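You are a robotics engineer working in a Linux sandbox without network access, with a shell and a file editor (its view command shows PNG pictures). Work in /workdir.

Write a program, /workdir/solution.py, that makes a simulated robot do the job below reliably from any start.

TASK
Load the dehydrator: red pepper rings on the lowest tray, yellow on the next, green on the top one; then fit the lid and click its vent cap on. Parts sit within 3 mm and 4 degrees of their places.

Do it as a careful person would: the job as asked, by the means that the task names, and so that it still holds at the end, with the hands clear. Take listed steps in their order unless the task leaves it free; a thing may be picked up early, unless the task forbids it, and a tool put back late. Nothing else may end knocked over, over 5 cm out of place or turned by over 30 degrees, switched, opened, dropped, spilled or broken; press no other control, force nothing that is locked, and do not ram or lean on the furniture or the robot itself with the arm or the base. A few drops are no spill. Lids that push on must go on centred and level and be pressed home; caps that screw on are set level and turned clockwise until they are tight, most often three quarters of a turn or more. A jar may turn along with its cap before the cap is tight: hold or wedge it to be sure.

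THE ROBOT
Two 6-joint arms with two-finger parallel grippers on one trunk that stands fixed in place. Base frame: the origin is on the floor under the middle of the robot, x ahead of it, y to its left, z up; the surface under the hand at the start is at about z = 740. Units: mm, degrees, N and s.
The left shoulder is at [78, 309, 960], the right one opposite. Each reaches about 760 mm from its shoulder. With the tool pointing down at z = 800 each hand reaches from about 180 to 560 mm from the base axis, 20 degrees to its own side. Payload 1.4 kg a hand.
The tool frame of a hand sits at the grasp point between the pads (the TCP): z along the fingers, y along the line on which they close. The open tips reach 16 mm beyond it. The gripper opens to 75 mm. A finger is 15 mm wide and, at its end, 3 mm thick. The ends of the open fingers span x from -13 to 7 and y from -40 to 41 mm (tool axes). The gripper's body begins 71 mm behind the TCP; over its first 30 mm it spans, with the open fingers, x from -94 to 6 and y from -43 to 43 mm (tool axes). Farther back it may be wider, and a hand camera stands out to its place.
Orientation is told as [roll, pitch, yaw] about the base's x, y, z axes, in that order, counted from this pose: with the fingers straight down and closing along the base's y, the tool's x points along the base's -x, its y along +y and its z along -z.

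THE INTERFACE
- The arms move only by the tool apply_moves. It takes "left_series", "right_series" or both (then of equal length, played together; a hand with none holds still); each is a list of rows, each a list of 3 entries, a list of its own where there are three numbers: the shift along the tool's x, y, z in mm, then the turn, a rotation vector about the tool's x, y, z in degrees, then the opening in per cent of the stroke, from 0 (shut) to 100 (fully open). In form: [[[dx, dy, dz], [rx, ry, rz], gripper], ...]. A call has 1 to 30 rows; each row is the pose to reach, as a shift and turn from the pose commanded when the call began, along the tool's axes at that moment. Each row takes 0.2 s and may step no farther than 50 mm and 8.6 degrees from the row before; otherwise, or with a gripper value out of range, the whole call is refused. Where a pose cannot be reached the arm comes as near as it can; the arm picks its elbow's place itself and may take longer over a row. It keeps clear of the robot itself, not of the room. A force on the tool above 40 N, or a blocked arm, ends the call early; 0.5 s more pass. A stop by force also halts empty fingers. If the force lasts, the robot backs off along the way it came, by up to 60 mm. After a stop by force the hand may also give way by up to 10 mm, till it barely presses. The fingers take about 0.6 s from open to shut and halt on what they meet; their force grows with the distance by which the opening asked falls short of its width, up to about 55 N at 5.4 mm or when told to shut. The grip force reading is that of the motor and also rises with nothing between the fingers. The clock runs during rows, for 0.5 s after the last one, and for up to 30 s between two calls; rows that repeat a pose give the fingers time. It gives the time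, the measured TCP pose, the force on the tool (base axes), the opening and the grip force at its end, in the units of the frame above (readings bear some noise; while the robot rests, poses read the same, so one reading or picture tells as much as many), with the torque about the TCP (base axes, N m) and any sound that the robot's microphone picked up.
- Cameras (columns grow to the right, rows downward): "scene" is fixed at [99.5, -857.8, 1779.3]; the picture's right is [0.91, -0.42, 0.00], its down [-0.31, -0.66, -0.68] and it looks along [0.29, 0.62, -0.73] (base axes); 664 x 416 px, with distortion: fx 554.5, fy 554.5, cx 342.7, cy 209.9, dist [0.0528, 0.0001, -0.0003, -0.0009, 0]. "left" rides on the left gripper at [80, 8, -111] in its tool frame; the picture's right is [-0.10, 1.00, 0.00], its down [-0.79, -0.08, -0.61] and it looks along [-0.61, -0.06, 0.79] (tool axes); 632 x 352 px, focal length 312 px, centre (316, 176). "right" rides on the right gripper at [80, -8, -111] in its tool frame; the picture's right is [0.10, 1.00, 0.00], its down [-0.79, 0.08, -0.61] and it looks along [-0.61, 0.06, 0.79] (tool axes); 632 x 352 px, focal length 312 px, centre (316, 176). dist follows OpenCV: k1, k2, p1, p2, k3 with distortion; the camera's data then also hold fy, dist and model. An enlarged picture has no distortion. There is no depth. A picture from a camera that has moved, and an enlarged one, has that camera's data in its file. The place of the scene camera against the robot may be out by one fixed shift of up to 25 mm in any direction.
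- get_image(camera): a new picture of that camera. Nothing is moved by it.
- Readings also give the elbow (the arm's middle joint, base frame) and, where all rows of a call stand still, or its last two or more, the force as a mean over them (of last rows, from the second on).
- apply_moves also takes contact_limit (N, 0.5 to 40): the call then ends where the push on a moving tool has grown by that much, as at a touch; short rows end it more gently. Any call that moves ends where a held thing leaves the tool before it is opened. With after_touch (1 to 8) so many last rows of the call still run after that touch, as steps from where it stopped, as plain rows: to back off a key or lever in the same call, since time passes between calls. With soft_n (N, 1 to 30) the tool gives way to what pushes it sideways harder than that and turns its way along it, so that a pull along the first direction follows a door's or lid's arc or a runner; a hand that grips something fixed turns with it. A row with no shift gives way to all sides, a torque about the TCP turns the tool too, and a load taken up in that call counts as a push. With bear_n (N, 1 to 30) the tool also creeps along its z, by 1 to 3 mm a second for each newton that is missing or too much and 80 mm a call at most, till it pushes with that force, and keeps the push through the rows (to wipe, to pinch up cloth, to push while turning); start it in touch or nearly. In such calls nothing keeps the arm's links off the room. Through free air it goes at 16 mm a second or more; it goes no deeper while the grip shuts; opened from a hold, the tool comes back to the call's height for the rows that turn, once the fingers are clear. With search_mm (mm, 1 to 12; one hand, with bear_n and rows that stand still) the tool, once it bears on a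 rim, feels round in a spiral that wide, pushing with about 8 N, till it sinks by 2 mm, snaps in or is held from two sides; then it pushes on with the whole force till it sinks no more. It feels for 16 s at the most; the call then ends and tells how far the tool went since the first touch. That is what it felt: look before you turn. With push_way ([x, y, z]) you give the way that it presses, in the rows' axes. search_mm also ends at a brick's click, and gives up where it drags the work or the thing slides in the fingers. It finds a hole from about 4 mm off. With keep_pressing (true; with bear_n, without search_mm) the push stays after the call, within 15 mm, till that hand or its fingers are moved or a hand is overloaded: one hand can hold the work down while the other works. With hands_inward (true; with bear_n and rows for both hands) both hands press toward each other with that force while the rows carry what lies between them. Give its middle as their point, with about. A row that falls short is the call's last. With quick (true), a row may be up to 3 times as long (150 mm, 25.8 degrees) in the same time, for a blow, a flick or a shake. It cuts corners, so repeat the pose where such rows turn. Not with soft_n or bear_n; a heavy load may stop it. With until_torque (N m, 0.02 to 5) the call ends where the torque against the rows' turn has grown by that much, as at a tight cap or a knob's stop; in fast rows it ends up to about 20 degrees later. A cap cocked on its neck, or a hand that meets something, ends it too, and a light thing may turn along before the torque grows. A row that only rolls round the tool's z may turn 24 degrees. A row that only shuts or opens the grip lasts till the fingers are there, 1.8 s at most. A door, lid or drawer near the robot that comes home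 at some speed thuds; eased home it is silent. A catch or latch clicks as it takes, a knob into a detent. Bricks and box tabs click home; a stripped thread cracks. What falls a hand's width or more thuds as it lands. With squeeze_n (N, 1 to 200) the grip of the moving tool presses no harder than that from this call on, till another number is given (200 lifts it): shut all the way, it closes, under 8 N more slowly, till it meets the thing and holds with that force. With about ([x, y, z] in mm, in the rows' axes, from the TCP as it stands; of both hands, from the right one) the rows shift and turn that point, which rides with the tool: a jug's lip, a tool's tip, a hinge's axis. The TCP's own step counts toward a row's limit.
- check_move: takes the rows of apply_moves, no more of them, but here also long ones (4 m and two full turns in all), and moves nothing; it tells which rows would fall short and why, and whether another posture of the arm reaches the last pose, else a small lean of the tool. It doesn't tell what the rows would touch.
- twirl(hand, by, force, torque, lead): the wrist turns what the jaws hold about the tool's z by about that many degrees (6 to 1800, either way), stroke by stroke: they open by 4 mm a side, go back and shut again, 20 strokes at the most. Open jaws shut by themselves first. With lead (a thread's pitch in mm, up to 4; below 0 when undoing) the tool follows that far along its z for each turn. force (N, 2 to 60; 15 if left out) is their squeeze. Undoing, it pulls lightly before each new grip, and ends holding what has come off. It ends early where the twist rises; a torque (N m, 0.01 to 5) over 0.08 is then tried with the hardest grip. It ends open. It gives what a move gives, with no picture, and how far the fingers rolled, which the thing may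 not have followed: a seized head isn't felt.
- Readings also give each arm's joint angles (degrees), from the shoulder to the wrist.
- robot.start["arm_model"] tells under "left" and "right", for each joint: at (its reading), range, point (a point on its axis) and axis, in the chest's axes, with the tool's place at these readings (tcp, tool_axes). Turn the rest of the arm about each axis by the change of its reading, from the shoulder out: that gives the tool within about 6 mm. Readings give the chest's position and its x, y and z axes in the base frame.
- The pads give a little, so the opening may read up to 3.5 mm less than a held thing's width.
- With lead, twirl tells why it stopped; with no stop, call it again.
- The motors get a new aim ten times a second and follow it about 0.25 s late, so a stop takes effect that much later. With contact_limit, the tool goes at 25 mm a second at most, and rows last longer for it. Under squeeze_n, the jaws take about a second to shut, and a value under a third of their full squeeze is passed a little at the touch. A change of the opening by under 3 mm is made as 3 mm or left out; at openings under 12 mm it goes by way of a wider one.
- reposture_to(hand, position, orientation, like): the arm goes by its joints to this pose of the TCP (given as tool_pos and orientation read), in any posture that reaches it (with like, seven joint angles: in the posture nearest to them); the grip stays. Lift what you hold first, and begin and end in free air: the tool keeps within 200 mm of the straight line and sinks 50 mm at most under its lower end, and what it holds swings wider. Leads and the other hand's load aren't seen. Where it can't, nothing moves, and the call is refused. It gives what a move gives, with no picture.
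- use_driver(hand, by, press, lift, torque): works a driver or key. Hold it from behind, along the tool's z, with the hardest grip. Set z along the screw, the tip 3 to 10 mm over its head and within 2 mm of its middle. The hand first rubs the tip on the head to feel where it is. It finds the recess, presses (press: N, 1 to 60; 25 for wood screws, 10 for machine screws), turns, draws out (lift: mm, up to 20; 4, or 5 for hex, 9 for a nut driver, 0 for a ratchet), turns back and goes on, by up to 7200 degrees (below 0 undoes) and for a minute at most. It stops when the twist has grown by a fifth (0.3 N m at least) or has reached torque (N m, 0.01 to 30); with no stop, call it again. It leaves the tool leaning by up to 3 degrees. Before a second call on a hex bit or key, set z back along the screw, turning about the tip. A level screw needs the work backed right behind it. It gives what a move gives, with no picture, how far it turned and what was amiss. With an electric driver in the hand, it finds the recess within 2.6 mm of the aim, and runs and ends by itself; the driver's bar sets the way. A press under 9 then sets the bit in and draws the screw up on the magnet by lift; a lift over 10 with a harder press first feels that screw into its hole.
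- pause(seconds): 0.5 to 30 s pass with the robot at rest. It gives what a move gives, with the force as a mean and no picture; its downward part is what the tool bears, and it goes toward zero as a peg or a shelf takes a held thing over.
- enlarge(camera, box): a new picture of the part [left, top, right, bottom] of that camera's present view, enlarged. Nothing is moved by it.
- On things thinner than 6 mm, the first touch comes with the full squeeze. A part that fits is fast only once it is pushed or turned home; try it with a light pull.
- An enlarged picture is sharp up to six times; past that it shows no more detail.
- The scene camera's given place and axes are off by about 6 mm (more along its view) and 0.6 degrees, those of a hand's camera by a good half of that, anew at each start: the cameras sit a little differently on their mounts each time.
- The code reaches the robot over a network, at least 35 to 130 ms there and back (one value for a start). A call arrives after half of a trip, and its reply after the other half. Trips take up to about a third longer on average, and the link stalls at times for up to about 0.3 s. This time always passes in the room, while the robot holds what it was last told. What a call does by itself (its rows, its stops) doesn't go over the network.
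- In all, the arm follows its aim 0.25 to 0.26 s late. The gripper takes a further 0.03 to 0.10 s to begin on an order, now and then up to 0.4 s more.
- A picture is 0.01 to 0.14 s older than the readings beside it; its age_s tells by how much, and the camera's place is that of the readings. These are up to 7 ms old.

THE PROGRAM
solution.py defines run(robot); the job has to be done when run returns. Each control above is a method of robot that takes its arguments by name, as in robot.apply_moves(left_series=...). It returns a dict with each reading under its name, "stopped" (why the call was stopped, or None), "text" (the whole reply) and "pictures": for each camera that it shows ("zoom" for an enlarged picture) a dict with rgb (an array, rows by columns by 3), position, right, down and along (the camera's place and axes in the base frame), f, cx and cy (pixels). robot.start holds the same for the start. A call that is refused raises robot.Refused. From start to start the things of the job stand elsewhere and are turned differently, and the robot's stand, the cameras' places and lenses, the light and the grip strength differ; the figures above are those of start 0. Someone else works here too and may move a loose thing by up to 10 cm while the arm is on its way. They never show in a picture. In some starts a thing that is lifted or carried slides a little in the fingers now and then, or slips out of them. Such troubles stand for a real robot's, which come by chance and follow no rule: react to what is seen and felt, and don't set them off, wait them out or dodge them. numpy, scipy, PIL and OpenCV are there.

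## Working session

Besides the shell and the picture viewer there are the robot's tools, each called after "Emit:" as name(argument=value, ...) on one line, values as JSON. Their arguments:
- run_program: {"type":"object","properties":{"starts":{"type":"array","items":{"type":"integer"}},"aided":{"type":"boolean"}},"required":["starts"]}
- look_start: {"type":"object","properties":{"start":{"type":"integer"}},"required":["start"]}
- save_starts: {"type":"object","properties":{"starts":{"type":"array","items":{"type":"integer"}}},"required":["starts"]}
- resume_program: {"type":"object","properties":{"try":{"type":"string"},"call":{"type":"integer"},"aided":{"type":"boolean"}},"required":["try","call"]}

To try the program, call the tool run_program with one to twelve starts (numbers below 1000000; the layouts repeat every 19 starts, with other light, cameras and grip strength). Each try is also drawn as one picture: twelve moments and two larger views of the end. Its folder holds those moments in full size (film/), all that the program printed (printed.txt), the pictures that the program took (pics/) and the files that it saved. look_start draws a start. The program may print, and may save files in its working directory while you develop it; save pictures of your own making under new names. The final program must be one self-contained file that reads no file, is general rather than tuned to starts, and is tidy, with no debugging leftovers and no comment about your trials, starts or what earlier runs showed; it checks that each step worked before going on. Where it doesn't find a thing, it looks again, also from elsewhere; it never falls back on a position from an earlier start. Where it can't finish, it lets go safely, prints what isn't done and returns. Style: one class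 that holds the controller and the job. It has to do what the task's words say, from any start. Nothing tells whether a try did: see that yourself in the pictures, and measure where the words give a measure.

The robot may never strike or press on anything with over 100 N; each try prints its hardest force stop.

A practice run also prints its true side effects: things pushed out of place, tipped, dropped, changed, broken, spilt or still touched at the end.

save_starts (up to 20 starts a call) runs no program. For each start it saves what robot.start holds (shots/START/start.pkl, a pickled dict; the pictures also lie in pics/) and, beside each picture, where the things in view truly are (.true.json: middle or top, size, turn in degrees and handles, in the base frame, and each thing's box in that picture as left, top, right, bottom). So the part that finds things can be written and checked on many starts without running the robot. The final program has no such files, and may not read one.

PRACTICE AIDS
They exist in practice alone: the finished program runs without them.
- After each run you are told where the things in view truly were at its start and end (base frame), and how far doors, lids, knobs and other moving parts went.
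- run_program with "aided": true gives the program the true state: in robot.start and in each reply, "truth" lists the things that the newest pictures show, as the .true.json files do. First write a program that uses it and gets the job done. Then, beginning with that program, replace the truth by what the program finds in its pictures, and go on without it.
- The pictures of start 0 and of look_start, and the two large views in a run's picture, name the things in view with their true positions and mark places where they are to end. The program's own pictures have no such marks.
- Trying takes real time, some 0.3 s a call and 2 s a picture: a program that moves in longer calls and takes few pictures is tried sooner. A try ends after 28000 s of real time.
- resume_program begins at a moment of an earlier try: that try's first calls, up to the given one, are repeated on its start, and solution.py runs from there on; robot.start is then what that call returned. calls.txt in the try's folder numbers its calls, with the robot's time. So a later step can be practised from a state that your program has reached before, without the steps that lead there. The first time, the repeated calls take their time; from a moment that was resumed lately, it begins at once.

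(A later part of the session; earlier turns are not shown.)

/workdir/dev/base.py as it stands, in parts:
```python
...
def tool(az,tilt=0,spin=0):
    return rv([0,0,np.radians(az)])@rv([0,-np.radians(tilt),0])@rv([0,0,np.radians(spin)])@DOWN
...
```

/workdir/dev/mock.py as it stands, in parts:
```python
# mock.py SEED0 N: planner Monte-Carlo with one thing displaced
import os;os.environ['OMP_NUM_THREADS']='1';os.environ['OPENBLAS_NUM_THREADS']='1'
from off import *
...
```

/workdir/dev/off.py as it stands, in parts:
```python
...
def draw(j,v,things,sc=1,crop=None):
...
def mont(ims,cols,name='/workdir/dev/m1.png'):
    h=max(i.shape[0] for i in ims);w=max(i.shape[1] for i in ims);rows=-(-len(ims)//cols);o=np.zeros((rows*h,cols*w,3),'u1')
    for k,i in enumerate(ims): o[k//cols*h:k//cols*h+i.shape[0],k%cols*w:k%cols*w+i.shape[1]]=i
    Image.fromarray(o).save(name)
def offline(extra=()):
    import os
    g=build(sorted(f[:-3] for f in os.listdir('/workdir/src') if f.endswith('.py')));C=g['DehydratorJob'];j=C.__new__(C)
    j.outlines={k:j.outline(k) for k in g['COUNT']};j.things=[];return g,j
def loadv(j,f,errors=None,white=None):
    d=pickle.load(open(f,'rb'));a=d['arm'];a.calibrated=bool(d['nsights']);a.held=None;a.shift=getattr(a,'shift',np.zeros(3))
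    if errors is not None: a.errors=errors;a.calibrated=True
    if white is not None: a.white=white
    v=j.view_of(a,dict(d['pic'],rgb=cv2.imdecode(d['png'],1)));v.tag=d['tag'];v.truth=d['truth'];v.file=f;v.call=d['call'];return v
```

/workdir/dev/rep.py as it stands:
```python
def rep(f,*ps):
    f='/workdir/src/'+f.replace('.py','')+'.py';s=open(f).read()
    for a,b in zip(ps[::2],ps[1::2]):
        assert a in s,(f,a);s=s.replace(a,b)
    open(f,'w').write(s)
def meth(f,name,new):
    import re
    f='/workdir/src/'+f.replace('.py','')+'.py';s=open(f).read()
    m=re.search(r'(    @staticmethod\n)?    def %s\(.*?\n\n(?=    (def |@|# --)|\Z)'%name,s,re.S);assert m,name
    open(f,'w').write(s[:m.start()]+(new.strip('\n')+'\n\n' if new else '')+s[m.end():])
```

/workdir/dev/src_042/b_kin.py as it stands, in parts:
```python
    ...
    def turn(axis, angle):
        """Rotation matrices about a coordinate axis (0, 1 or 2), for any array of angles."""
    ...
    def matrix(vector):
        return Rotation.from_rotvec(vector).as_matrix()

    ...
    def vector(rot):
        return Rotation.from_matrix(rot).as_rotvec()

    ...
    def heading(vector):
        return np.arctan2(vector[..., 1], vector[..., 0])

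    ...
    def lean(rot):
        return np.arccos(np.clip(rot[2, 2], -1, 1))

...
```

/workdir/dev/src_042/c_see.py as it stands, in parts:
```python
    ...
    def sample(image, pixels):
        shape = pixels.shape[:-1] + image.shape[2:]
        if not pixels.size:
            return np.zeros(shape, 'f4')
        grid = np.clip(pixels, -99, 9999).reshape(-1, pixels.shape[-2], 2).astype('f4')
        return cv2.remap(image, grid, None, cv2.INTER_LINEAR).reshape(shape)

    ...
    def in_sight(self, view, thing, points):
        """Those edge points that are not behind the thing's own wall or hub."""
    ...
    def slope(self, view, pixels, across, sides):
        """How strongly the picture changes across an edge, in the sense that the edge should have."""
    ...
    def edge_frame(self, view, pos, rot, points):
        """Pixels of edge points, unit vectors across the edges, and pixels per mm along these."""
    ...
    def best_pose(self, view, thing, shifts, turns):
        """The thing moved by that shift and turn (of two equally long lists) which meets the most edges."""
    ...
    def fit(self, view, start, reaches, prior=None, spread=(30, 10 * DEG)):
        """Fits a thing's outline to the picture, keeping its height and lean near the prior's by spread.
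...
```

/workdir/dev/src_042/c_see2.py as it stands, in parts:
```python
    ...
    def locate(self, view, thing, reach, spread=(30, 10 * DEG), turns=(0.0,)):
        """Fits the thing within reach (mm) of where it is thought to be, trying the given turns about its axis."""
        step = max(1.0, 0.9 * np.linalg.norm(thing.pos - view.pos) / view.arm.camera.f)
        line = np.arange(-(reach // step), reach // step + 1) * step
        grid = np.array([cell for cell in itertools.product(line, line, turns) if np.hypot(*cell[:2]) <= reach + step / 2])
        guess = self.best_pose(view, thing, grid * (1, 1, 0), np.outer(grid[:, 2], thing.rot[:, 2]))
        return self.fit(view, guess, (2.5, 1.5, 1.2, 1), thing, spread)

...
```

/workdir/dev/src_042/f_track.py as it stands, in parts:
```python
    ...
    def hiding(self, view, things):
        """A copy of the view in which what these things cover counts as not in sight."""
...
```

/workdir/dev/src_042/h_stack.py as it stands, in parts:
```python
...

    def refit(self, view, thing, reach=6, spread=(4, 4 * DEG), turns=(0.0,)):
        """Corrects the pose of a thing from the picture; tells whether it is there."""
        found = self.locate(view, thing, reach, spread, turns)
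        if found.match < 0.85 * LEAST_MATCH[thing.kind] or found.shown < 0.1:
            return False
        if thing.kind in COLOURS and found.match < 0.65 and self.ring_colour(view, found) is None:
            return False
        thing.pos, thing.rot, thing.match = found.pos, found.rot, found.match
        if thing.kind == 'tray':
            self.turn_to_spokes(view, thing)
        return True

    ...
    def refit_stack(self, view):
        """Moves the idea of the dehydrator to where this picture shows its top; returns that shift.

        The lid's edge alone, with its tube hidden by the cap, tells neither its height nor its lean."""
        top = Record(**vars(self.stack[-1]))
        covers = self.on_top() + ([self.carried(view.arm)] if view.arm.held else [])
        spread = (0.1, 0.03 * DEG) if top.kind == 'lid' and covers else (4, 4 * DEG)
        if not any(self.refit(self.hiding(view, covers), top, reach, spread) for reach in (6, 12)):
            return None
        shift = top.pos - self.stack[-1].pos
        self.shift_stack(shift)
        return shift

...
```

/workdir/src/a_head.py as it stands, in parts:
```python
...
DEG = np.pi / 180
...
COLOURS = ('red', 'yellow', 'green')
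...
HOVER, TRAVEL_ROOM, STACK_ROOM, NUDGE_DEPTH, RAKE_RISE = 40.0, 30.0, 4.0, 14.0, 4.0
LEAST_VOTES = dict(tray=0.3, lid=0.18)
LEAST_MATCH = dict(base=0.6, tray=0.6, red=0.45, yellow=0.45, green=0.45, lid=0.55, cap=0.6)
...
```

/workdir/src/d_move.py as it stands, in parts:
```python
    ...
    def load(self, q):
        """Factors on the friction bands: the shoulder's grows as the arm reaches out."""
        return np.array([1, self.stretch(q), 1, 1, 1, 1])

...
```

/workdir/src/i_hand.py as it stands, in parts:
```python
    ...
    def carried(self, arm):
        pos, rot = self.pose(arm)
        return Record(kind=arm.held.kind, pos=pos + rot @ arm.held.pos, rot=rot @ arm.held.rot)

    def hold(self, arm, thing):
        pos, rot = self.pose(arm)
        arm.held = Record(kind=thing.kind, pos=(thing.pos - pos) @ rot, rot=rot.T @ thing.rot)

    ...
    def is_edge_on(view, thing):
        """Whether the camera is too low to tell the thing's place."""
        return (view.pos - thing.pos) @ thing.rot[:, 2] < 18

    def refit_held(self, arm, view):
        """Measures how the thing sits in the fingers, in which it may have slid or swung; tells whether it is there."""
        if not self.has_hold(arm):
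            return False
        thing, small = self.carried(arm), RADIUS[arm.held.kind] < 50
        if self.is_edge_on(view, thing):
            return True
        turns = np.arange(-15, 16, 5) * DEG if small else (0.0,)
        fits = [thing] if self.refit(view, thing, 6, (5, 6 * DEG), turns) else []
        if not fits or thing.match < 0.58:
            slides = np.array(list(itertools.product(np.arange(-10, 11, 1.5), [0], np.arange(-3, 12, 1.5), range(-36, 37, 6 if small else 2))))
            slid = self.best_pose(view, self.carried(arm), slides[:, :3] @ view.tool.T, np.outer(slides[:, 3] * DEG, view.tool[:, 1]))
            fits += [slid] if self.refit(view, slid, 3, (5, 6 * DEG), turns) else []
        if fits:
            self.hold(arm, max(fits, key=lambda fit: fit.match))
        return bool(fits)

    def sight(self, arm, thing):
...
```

View /workdir/dev/m1.png

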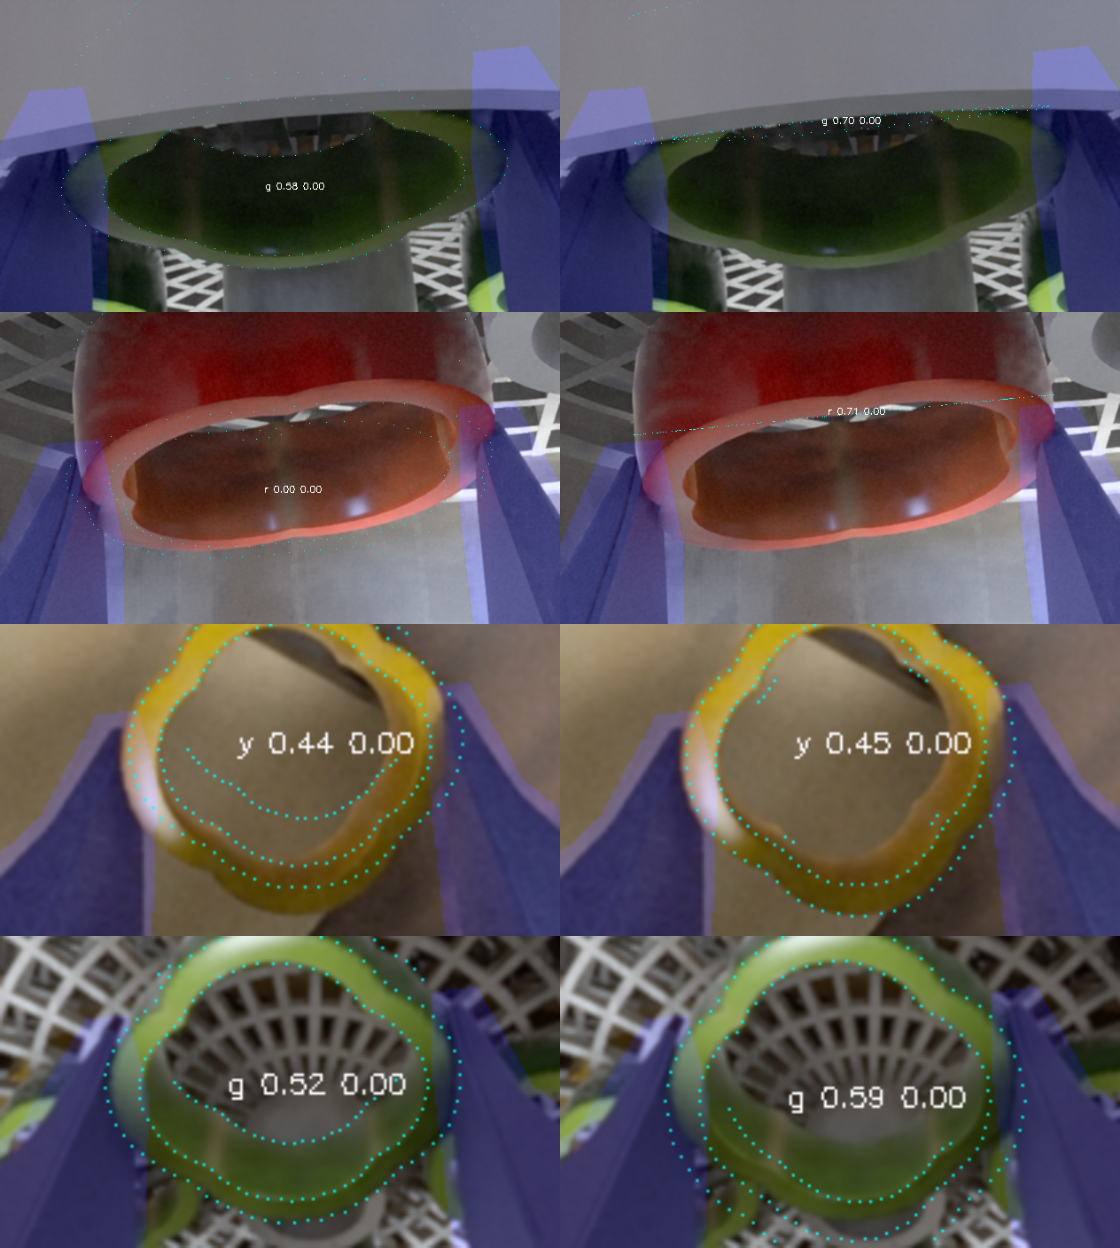

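```bash
cd /workdir/dev; python3 - <<'E'
from rep import *
rep('i_hand','''            slid = self.best_pose(view, self.carried(arm), slides[:, :3] @ view.tool.T, np.outer(slides[:, 3] * DEG, view.tool[:, 1]))
            fits += [slid] if self.refit(view, slid, 3, (5, 6 * DEG), turns) else []
        if fits:
            self.hold(arm, max(fits, key=lambda fit: fit.match))
        return bool(fits)
''','''            slid, swings = self.carried(arm), np.outer(slides[:, 3] * DEG, view.tool[:, 1])
            open_to_view = self.matrix(swings) @ slid.rot[:, 2] @ (view.pos - slid.pos) > LEAST_EYE_HEIGHT
            slid = self.best_pose(view, slid, slides[open_to_view, :3] @ view.tool.T, swings[open_to_view])
            if self.refit(view, slid, 3, (5, 6 * DEG), turns) and not (there and slid.match < thing.match + 0.08):
                thing, there = slid, True
        if there:
            self.hold(arm, thing)
        return there
''','''        fits = [thing] if self.refit(view, thing, 6, (5, 6 * DEG), turns) else []
        if not fits or thing.match < 0.58:
''','''        there = self.refit(view, thing, 6, (5, 6 * DEG), turns)
        if not there or thing.match < 0.58:
''','@ thing.rot[:, 2] < 18','@ thing.rot[:, 2] <= LEAST_EYE_HEIGHT')
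rep('a_head','LEAST_VOTES = ','LEAST_EYE_HEIGHT = 18.0\nLEAST_VOTES = ')
E
cat > t9.py <<'E'
from off import *
g,j=offline();globals().update(g)
for r,n in [('045_start127',323),('045_start133',121),('040_start53',157),('035_start28',307),('035_start25',317)]:
    f=f'/workdir/runs/{r}/v%03d.pkl'%n;d=pickle.load(open(f,'rb'));held=d['arm'].held;v=loadv(j,f);arm=v.arm;arm.held=held
    ok=j.refit_held(arm,v);t=j.carried(arm);print(r,ok,t.pos,j.lean(t.rot)/DEG,j.heading(t.rot[:,0])/DEG)
ims=[]
for r,n in [('045_start133',405),('045_start133',407),('045_start133',415),('045_start133',417)]:
    f=f'/workdir/runs/{r}/v%03d.pkl'%n;d=pickle.load(open(f,'rb'));held=d['arm'].held;v=loadv(j,f);arm=v.arm;arm.held=held
    j.things,j.stack=d['things'],d['stack'];h=j.hiding(v,[j.carried(arm)] if held else [])
    top=j.locate(h,j.stack[-1],6,(.1,.03*DEG));print(n,top.match,top.shown,top.pos);ims.append(draw(j,h,[top]))
    print('  displaced',[round(j.locate(h,Record(kind='lid',pos=top.pos+30*j.turn(2,a)[:,0],rot=top.rot),12,(.1,.03*DEG)).match,2) for a in range(6)])
mont(ims,2)
E
python3 t9.py
```

```text
045_start127 True [380.8  235.15 871.73] 0.14039933795616547 90.06991858108178
045_start133 True [549.5  135.45 819.73] 11.342808691385349 82.94751435241217
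040_start53 True [416.85 179.86 804.56] 3.0494745442703604 -6.387060793412996
035_start28 True [386.5 174.1 910.3] 0.4949721334215833 92.4547437828545
035_start25 True [558.35 319.3  908.49] 1.898897508062149 94.5458967152553
405 0.5471698113207547 0.48847926267281105 [504.03 172.17 913.18]
  displaced [np.float64(0.22), np.float64(0.26), np.float64(0.22), np.float64(0.13), np.float64(0.22), np.float64(0.21)]
407 0.4634146341463415 0.3778801843317972 [502.48 172.62 913.24]
  displaced [np.float64(0.15), np.float64(0.16), np.float64(0.17), np.float64(0.12), np.float64(0.14), np.float64(0.23)]
415 0.0 0.0 [496.38 174.1  913.63]
  displaced [0.0, 0.0, 0.0, 0.0, 0.0, 0.0]
417 0.6764705882352942 0.4700460829493088 [505.13 176.41 913.69]
  displaced [np.float64(0.18), np.float64(0.24), np.float64(0.24), np.float64(0.11), np.float64(0.3), np.float64(0.23)]
```

View /workdir/dev/m1.png

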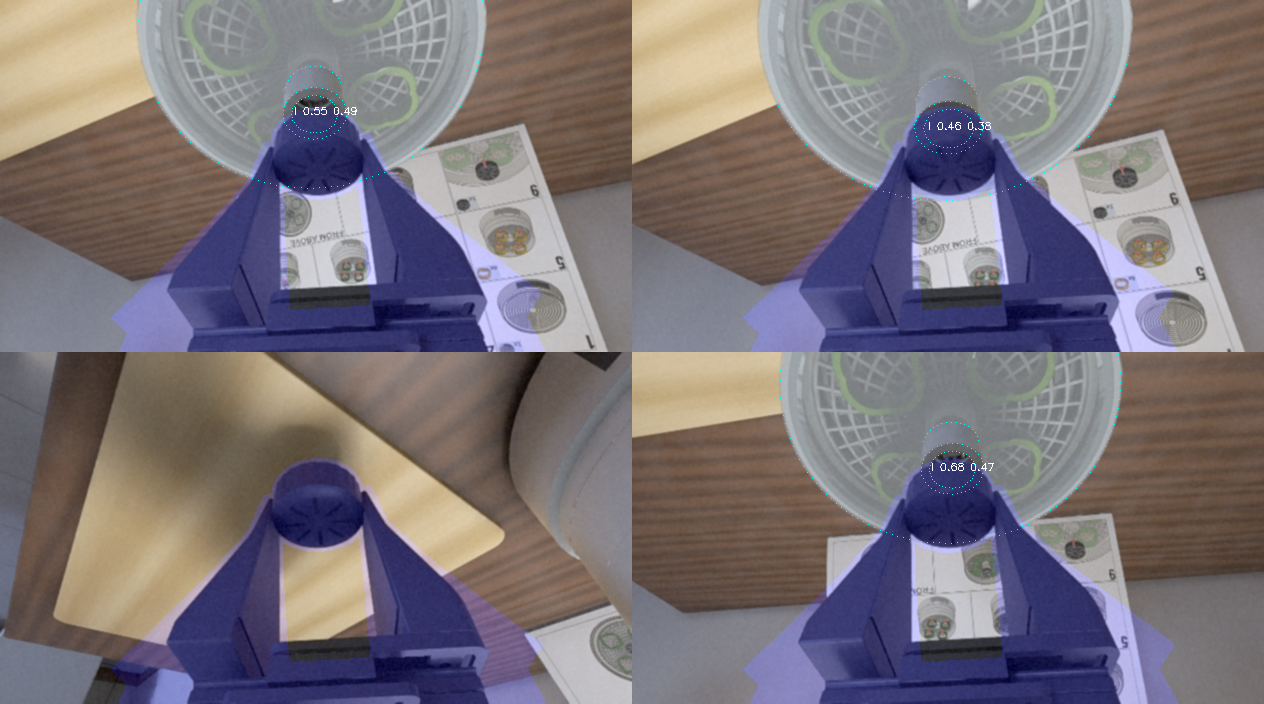

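```bash
cd /workdir/dev; python3 - <<'E'
from rep import *
rep('h_stack','''    def refit(self, view, thing, reach=6, spread=(4, 4 * DEG), turns=(0.0,)):''','''    def refit(self, view, thing, reach=6, spread=(4, 4 * DEG), turns=(0.0,), strictness=0.85):''',
'found.match < 0.85 * LEAST_MATCH','found.match < strictness * LEAST_MATCH',
'''        spread = (0.1, 0.03 * DEG) if top.kind == 'lid' and covers else (4, 4 * DEG)
        if not any(self.refit(self.hiding(view, covers), top, reach, spread) for reach in (6, 12)):''',
'''        options = dict(spread=(0.1, 0.03 * DEG), strictness=0.68) if top.kind == 'lid' and covers else {}
        if not any(self.refit(self.hiding(view, covers), top, reach, **options) for reach in (6, 12)):''')
E
cat > t10.py <<'E'
import os;os.environ['OMP_NUM_THREADS']='1'
from off import *
g,j=offline();globals().update(g)
rng=np.random.default_rng(1);cases=[]
for f in sorted(glob.glob('/workdir/runs/045*/v*.pkl'))[::7]:
    d=pickle.load(open(f,'rb'))
    if d['tag']=='guide' and d['pic']['f']>400 and d['arm'].held and d['arm'].held.kind in COLOURS: cases.append(f)
cases=cases[::2][:50];print(len(cases))
C=type(j);orig=C.best_pose
def bp(k):
    def best_pose(self, view, thing, shifts, turns):
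        points = self.in_sight(view, thing, self.outlines[thing.kind]);points = points[::1 + len(points) // 250]
        pos, rot, score = thing.pos + shifts, self.matrix(turns) @ thing.rot, np.zeros(len(shifts))
        for batch in np.array_split(np.arange(len(shifts)), 1 + len(shifts) // 400):
            pixels, across, _ = self.edge_frame(view, pos[batch], rot[batch], points)
            w=1+k*(view.f/view.arm.camera.f-1)
            score[batch] = (np.tanh(self.slope(view, pixels, across*w, points[:, 6:]) / 20) * self.sample(view.free, pixels)).sum(1)
        return Record(kind=thing.kind, pos=pos[score.argmax()], rot=rot[score.argmax()])
    return best_pose
res={k:{} for k in (0,1,2)}
for f in cases:
    d=pickle.load(open(f,'rb'));held=d['arm'].held;v=loadv(j,f);arm=v.arm;arm.held=held;C.best_pose=orig
    if not j.refit_held(arm,v): continue
    ref=j.carried(arm);h=arm.held
    for name,sw,sh in (('none',0,0),('small',4,1.5),('big',14,5)):
        R=j.matrix(np.array([0,sw*rng.choice([-1,1])*DEG,0]));s=np.array([rng.normal()*sh*.7,0,-abs(rng.normal())*sh*.7])
        for k in res:
            C.best_pose=bp(k);arm.held=Record(kind=h.kind,pos=h.pos+s,rot=R@h.rot)
            ok=j.refit_held(arm,v);t=j.carried(arm);e=np.linalg.norm(t.pos-ref.pos);a=np.linalg.norm(j.vector(t.rot@ref.rot.T))/DEG
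            res[k].setdefault(name,[]).append('lost' if not ok else 'good' if e<1 and a<2 else 'near' if e<3 and a<5 else 'wrong')
import collections
for k in res: print(k,{n:dict(collections.Counter(x)) for n,x in res[k].items()})
E
time python3 t10.py; wc -l mock1.txt; grep -E 'FAIL|NONE' mock1.txt | cut -c1-200
```

```text
35
0 {'none': {'good': 35}, 'small': {'good': 29, 'near': 2, 'wrong': 4}, 'big': {'good': 28, 'wrong': 5, 'near': 2}}
1 {'none': {'good': 35}, 'small': {'good': 30, 'near': 1, 'wrong': 3, 'lost': 1}, 'big': {'good': 27, 'wrong': 8}}
2 {'none': {'good': 35}, 'small': {'good': 29, 'near': 1, 'wrong': 4, 'lost': 1}, 'big': {'good': 27, 'wrong': 7, 'near': 1}}
321 mock1.txt
25 L6 red(641,190)->(661,250) FAIL the green rings could not all be laid green(674,354) base(519,360)  15s
real	0m38.320s
user	0m37.565s
sys	0m0.275s
```

```bash
cd /workdir/dev; cat > t10.py <<'E'
import os;os.environ['OMP_NUM_THREADS']='1'
from off import *
g,j=offline();globals().update(g)
rng=np.random.default_rng(1)
if not os.path.exists('cases.pkl'):
    cases=[]
    for f in sorted(glob.glob('/workdir/runs/045*/v*.pkl'))[::3]:
        d=pickle.load(open(f,'rb'))
        if d['tag']=='guide' and d['pic']['f']>400 and d['arm'].held and d['arm'].held.kind in COLOURS: cases.append(f)
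    pickle.dump(cases[::2],open('cases.pkl','wb'))
cases=pickle.load(open('cases.pkl','rb'));print(len(cases));res={};ms=[]
C=type(j);rf=C.refit;log=[]
def refit(s,v,t,*a,**k): ok=rf(s,v,t,*a,**k);log.append(round(t.match,2) if ok else 0);return ok
C.refit=refit
for f in cases:
    d=pickle.load(open(f,'rb'));held=d['arm'].held;v=loadv(j,f);arm=v.arm;arm.held=held;log.clear()
    if not j.refit_held(arm,v): continue
    ref=j.carried(arm);h=arm.held;m0=log[:];ms+=m0[:1]
    for name,sw,sh in (('small',4,1.5),('big',14,5)):
        sg=rng.choice([-1,1]);R=j.matrix(np.array([0,sw*sg*DEG,0]));s=np.array([rng.normal()*sh*.7,0,-abs(rng.normal())*sh*.7])
        arm.held=Record(kind=h.kind,pos=h.pos+s,rot=R@h.rot);log.clear()
        ok=j.refit_held(arm,v);t=j.carried(arm);e=np.linalg.norm(t.pos-ref.pos);a=np.linalg.norm(j.vector(t.rot@ref.rot.T))/DEG
        r='lost' if not ok else 'good' if e<1 and a<2 else 'near' if e<3 and a<5 else 'wrong';res.setdefault(name,[]).append(r)
        if r in('wrong','lost') and len(sys.argv)>1: print(f[18:],name,sg,'eye %.0f'%((v.pos-ref.pos)@ref.rot[:,2]),'ref',*m0,'|',*log,'e %.1f a %.0f'%(e,a))
import collections
print({n:dict(collections.Counter(x)) for n,x in res.items()},np.percentile(ms,[2,10,25,50]))
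E
time python3 t10.py v
```

```text
81
start124/v079.pkl big -1 eye 107 ref 0.45 0.45 | 0.39 0.46 e 2.1 a 15
start124/v193.pkl small -1 eye 46 ref 0.78 | 0.53 0.7 e 3.8 a 6
start124/v193.pkl big 1 eye 46 ref 0.78 | e 10.1 a 14
start125/v086.pkl small 1 eye 99 ref 0.64 | 0 0 e 0.5 a 4
start125/v086.pkl big 1 eye 99 ref 0.64 | 0 0.48 e 3.9 a 2
start125/v137.pkl small 1 eye 45 ref 0.78 | 0.6 e 3.5 a 5
start125/v137.pkl big 1 eye 45 ref 0.78 | e 3.5 a 14
start125/v233.pkl big -1 eye 117 ref 0.48 0.46 | 0.5 0.47 e 1.9 a 23
start125/v251.pkl small -1 eye 70 ref 0.59 | 0.46 0.55 e 2.9 a 6
start126/v081.pkl big -1 eye 116 ref 0.49 0.5 | 0.5 0.46 e 3.5 a 13
start126/v111.pkl big 1 eye 47 ref 0.75 | e 2.3 a 14
start126/v300.pkl big -1 eye 120 ref 0.57 0.55 | 0.53 0.54 e 3.9 a 13
start127/v072.pkl big -1 eye 100 ref 0.46 0.44 | 0.42 0.41 e 2.2 a 14
start127/v102.pkl big 1 eye 46 ref 0.79 | e 1.2 a 14
start127/v273.pkl big -1 eye 110 ref 0.55 0.55 | 0.59 e 1.0 a 15
start127/v303.pkl big 1 eye 65 ref 0.64 | 0.42 0.53 e 4.1 a 12
start128/v062.pkl big 1 eye 107 ref 0.57 0.57 | 0 0.49 e 1.5 a 10
start129/v126.pkl big -1 eye 51 ref 0.78 | 0 0.45 e 4.3 a 3
start130/v197.pkl big -1 eye 106 ref 0.53 0.55 | 0 0 e 11.1 a 14
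start131/v101.pkl big -1 eye 64 ref 0.78 | 0 0.56 e 3.2 a 7
start131/v173.pkl big 1 eye 55 ref 0.78 | 0.65 e 4.1 a 17
start131/v191.pkl small -1 eye 69 ref 0.8 | 0 0 e 1.6 a 4
start131/v305.pkl small 1 eye 79 ref 0.58 | 0.55 0.6 e 3.7 a 4
start131/v305.pkl big 1 eye 79 ref 0.58 | 0.44 0.49 e 7.4 a 19
start132/v265.pkl big -1 eye 66 ref 0.69 | 0 0.46 e 3.3 a 4
start133/v115.pkl small 1 eye 52 ref 0.61 | 0.59 e 1.4 a 8
start133/v115.pkl big -1 eye 52 ref 0.61 | 0 0.63 e 3.2 a 4
start133/v334.pkl big 1 eye 62 ref 0.73 | 0.67 e 4.6 a 22
start133/v352.pkl small 1 eye 48 ref 0.85 | 0.58 e 3.3 a 14
start133/v352.pkl big -1 eye 48 ref 0.85 | 0 0.48 e 2.4 a 8
{'small': {'good': 69, 'wrong': 6, 'lost': 2, 'near': 4}, 'big': {'good': 58, 'wrong': 21, 'near': 1, 'lost': 1}} [0.46 0.5  0.57 0.62]
real	0m28.997s
user	0m28.230s
sys	0m0.644s
```

```bash
cd /workdir; ls; cat mk.sh; ps aux | grep -E "mock|python" | head; wc -l src/*.py
```

```text
__pycache__
dev
mk.sh
pics
runs
shots
solution.py
src
start0
#!/bin/bash
# usage: mk.sh [experiment [checkpoint file]]
cd /workdir; cat src/[a-y]_*.py > solution.py
if [ -n "$1" ]; then cat dev/dbg.py >> solution.py
  if [ -n "$2" ]; then python3 -c "
import sys,base64,pickle
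b=open('$2','rb').read();print('import base64;STATE=base64.b64decode(%r)'%base64.b64encode(b));print('call',pickle.loads(b)['ncall'],file=sys.stderr)" >> solution.py; fi
  cat dev/$1.py >> solution.py
else cat src/z_*.py >> solution.py; fi
python3 -m py_compile solution.py && echo built
agent    13851  0.0  0.0   4320  2640 ?        S    14:10   0:00 grep -E mock|python
  105 src/a_head.py
   15 src/b_0init.py
   70 src/b_kin.py
  258 src/c_see.py
  135 src/c_see2.py
  148 src/d_move.py
  112 src/e_0plan.py
   44 src/e_cal.py
   28 src/e_cal2.py
  102 src/f_track.py
  130 src/g_grip.py
  168 src/h_stack.py
  234 src/i_hand.py
  159 src/j_job.py
    3 src/z_run.py
 1711 total
```

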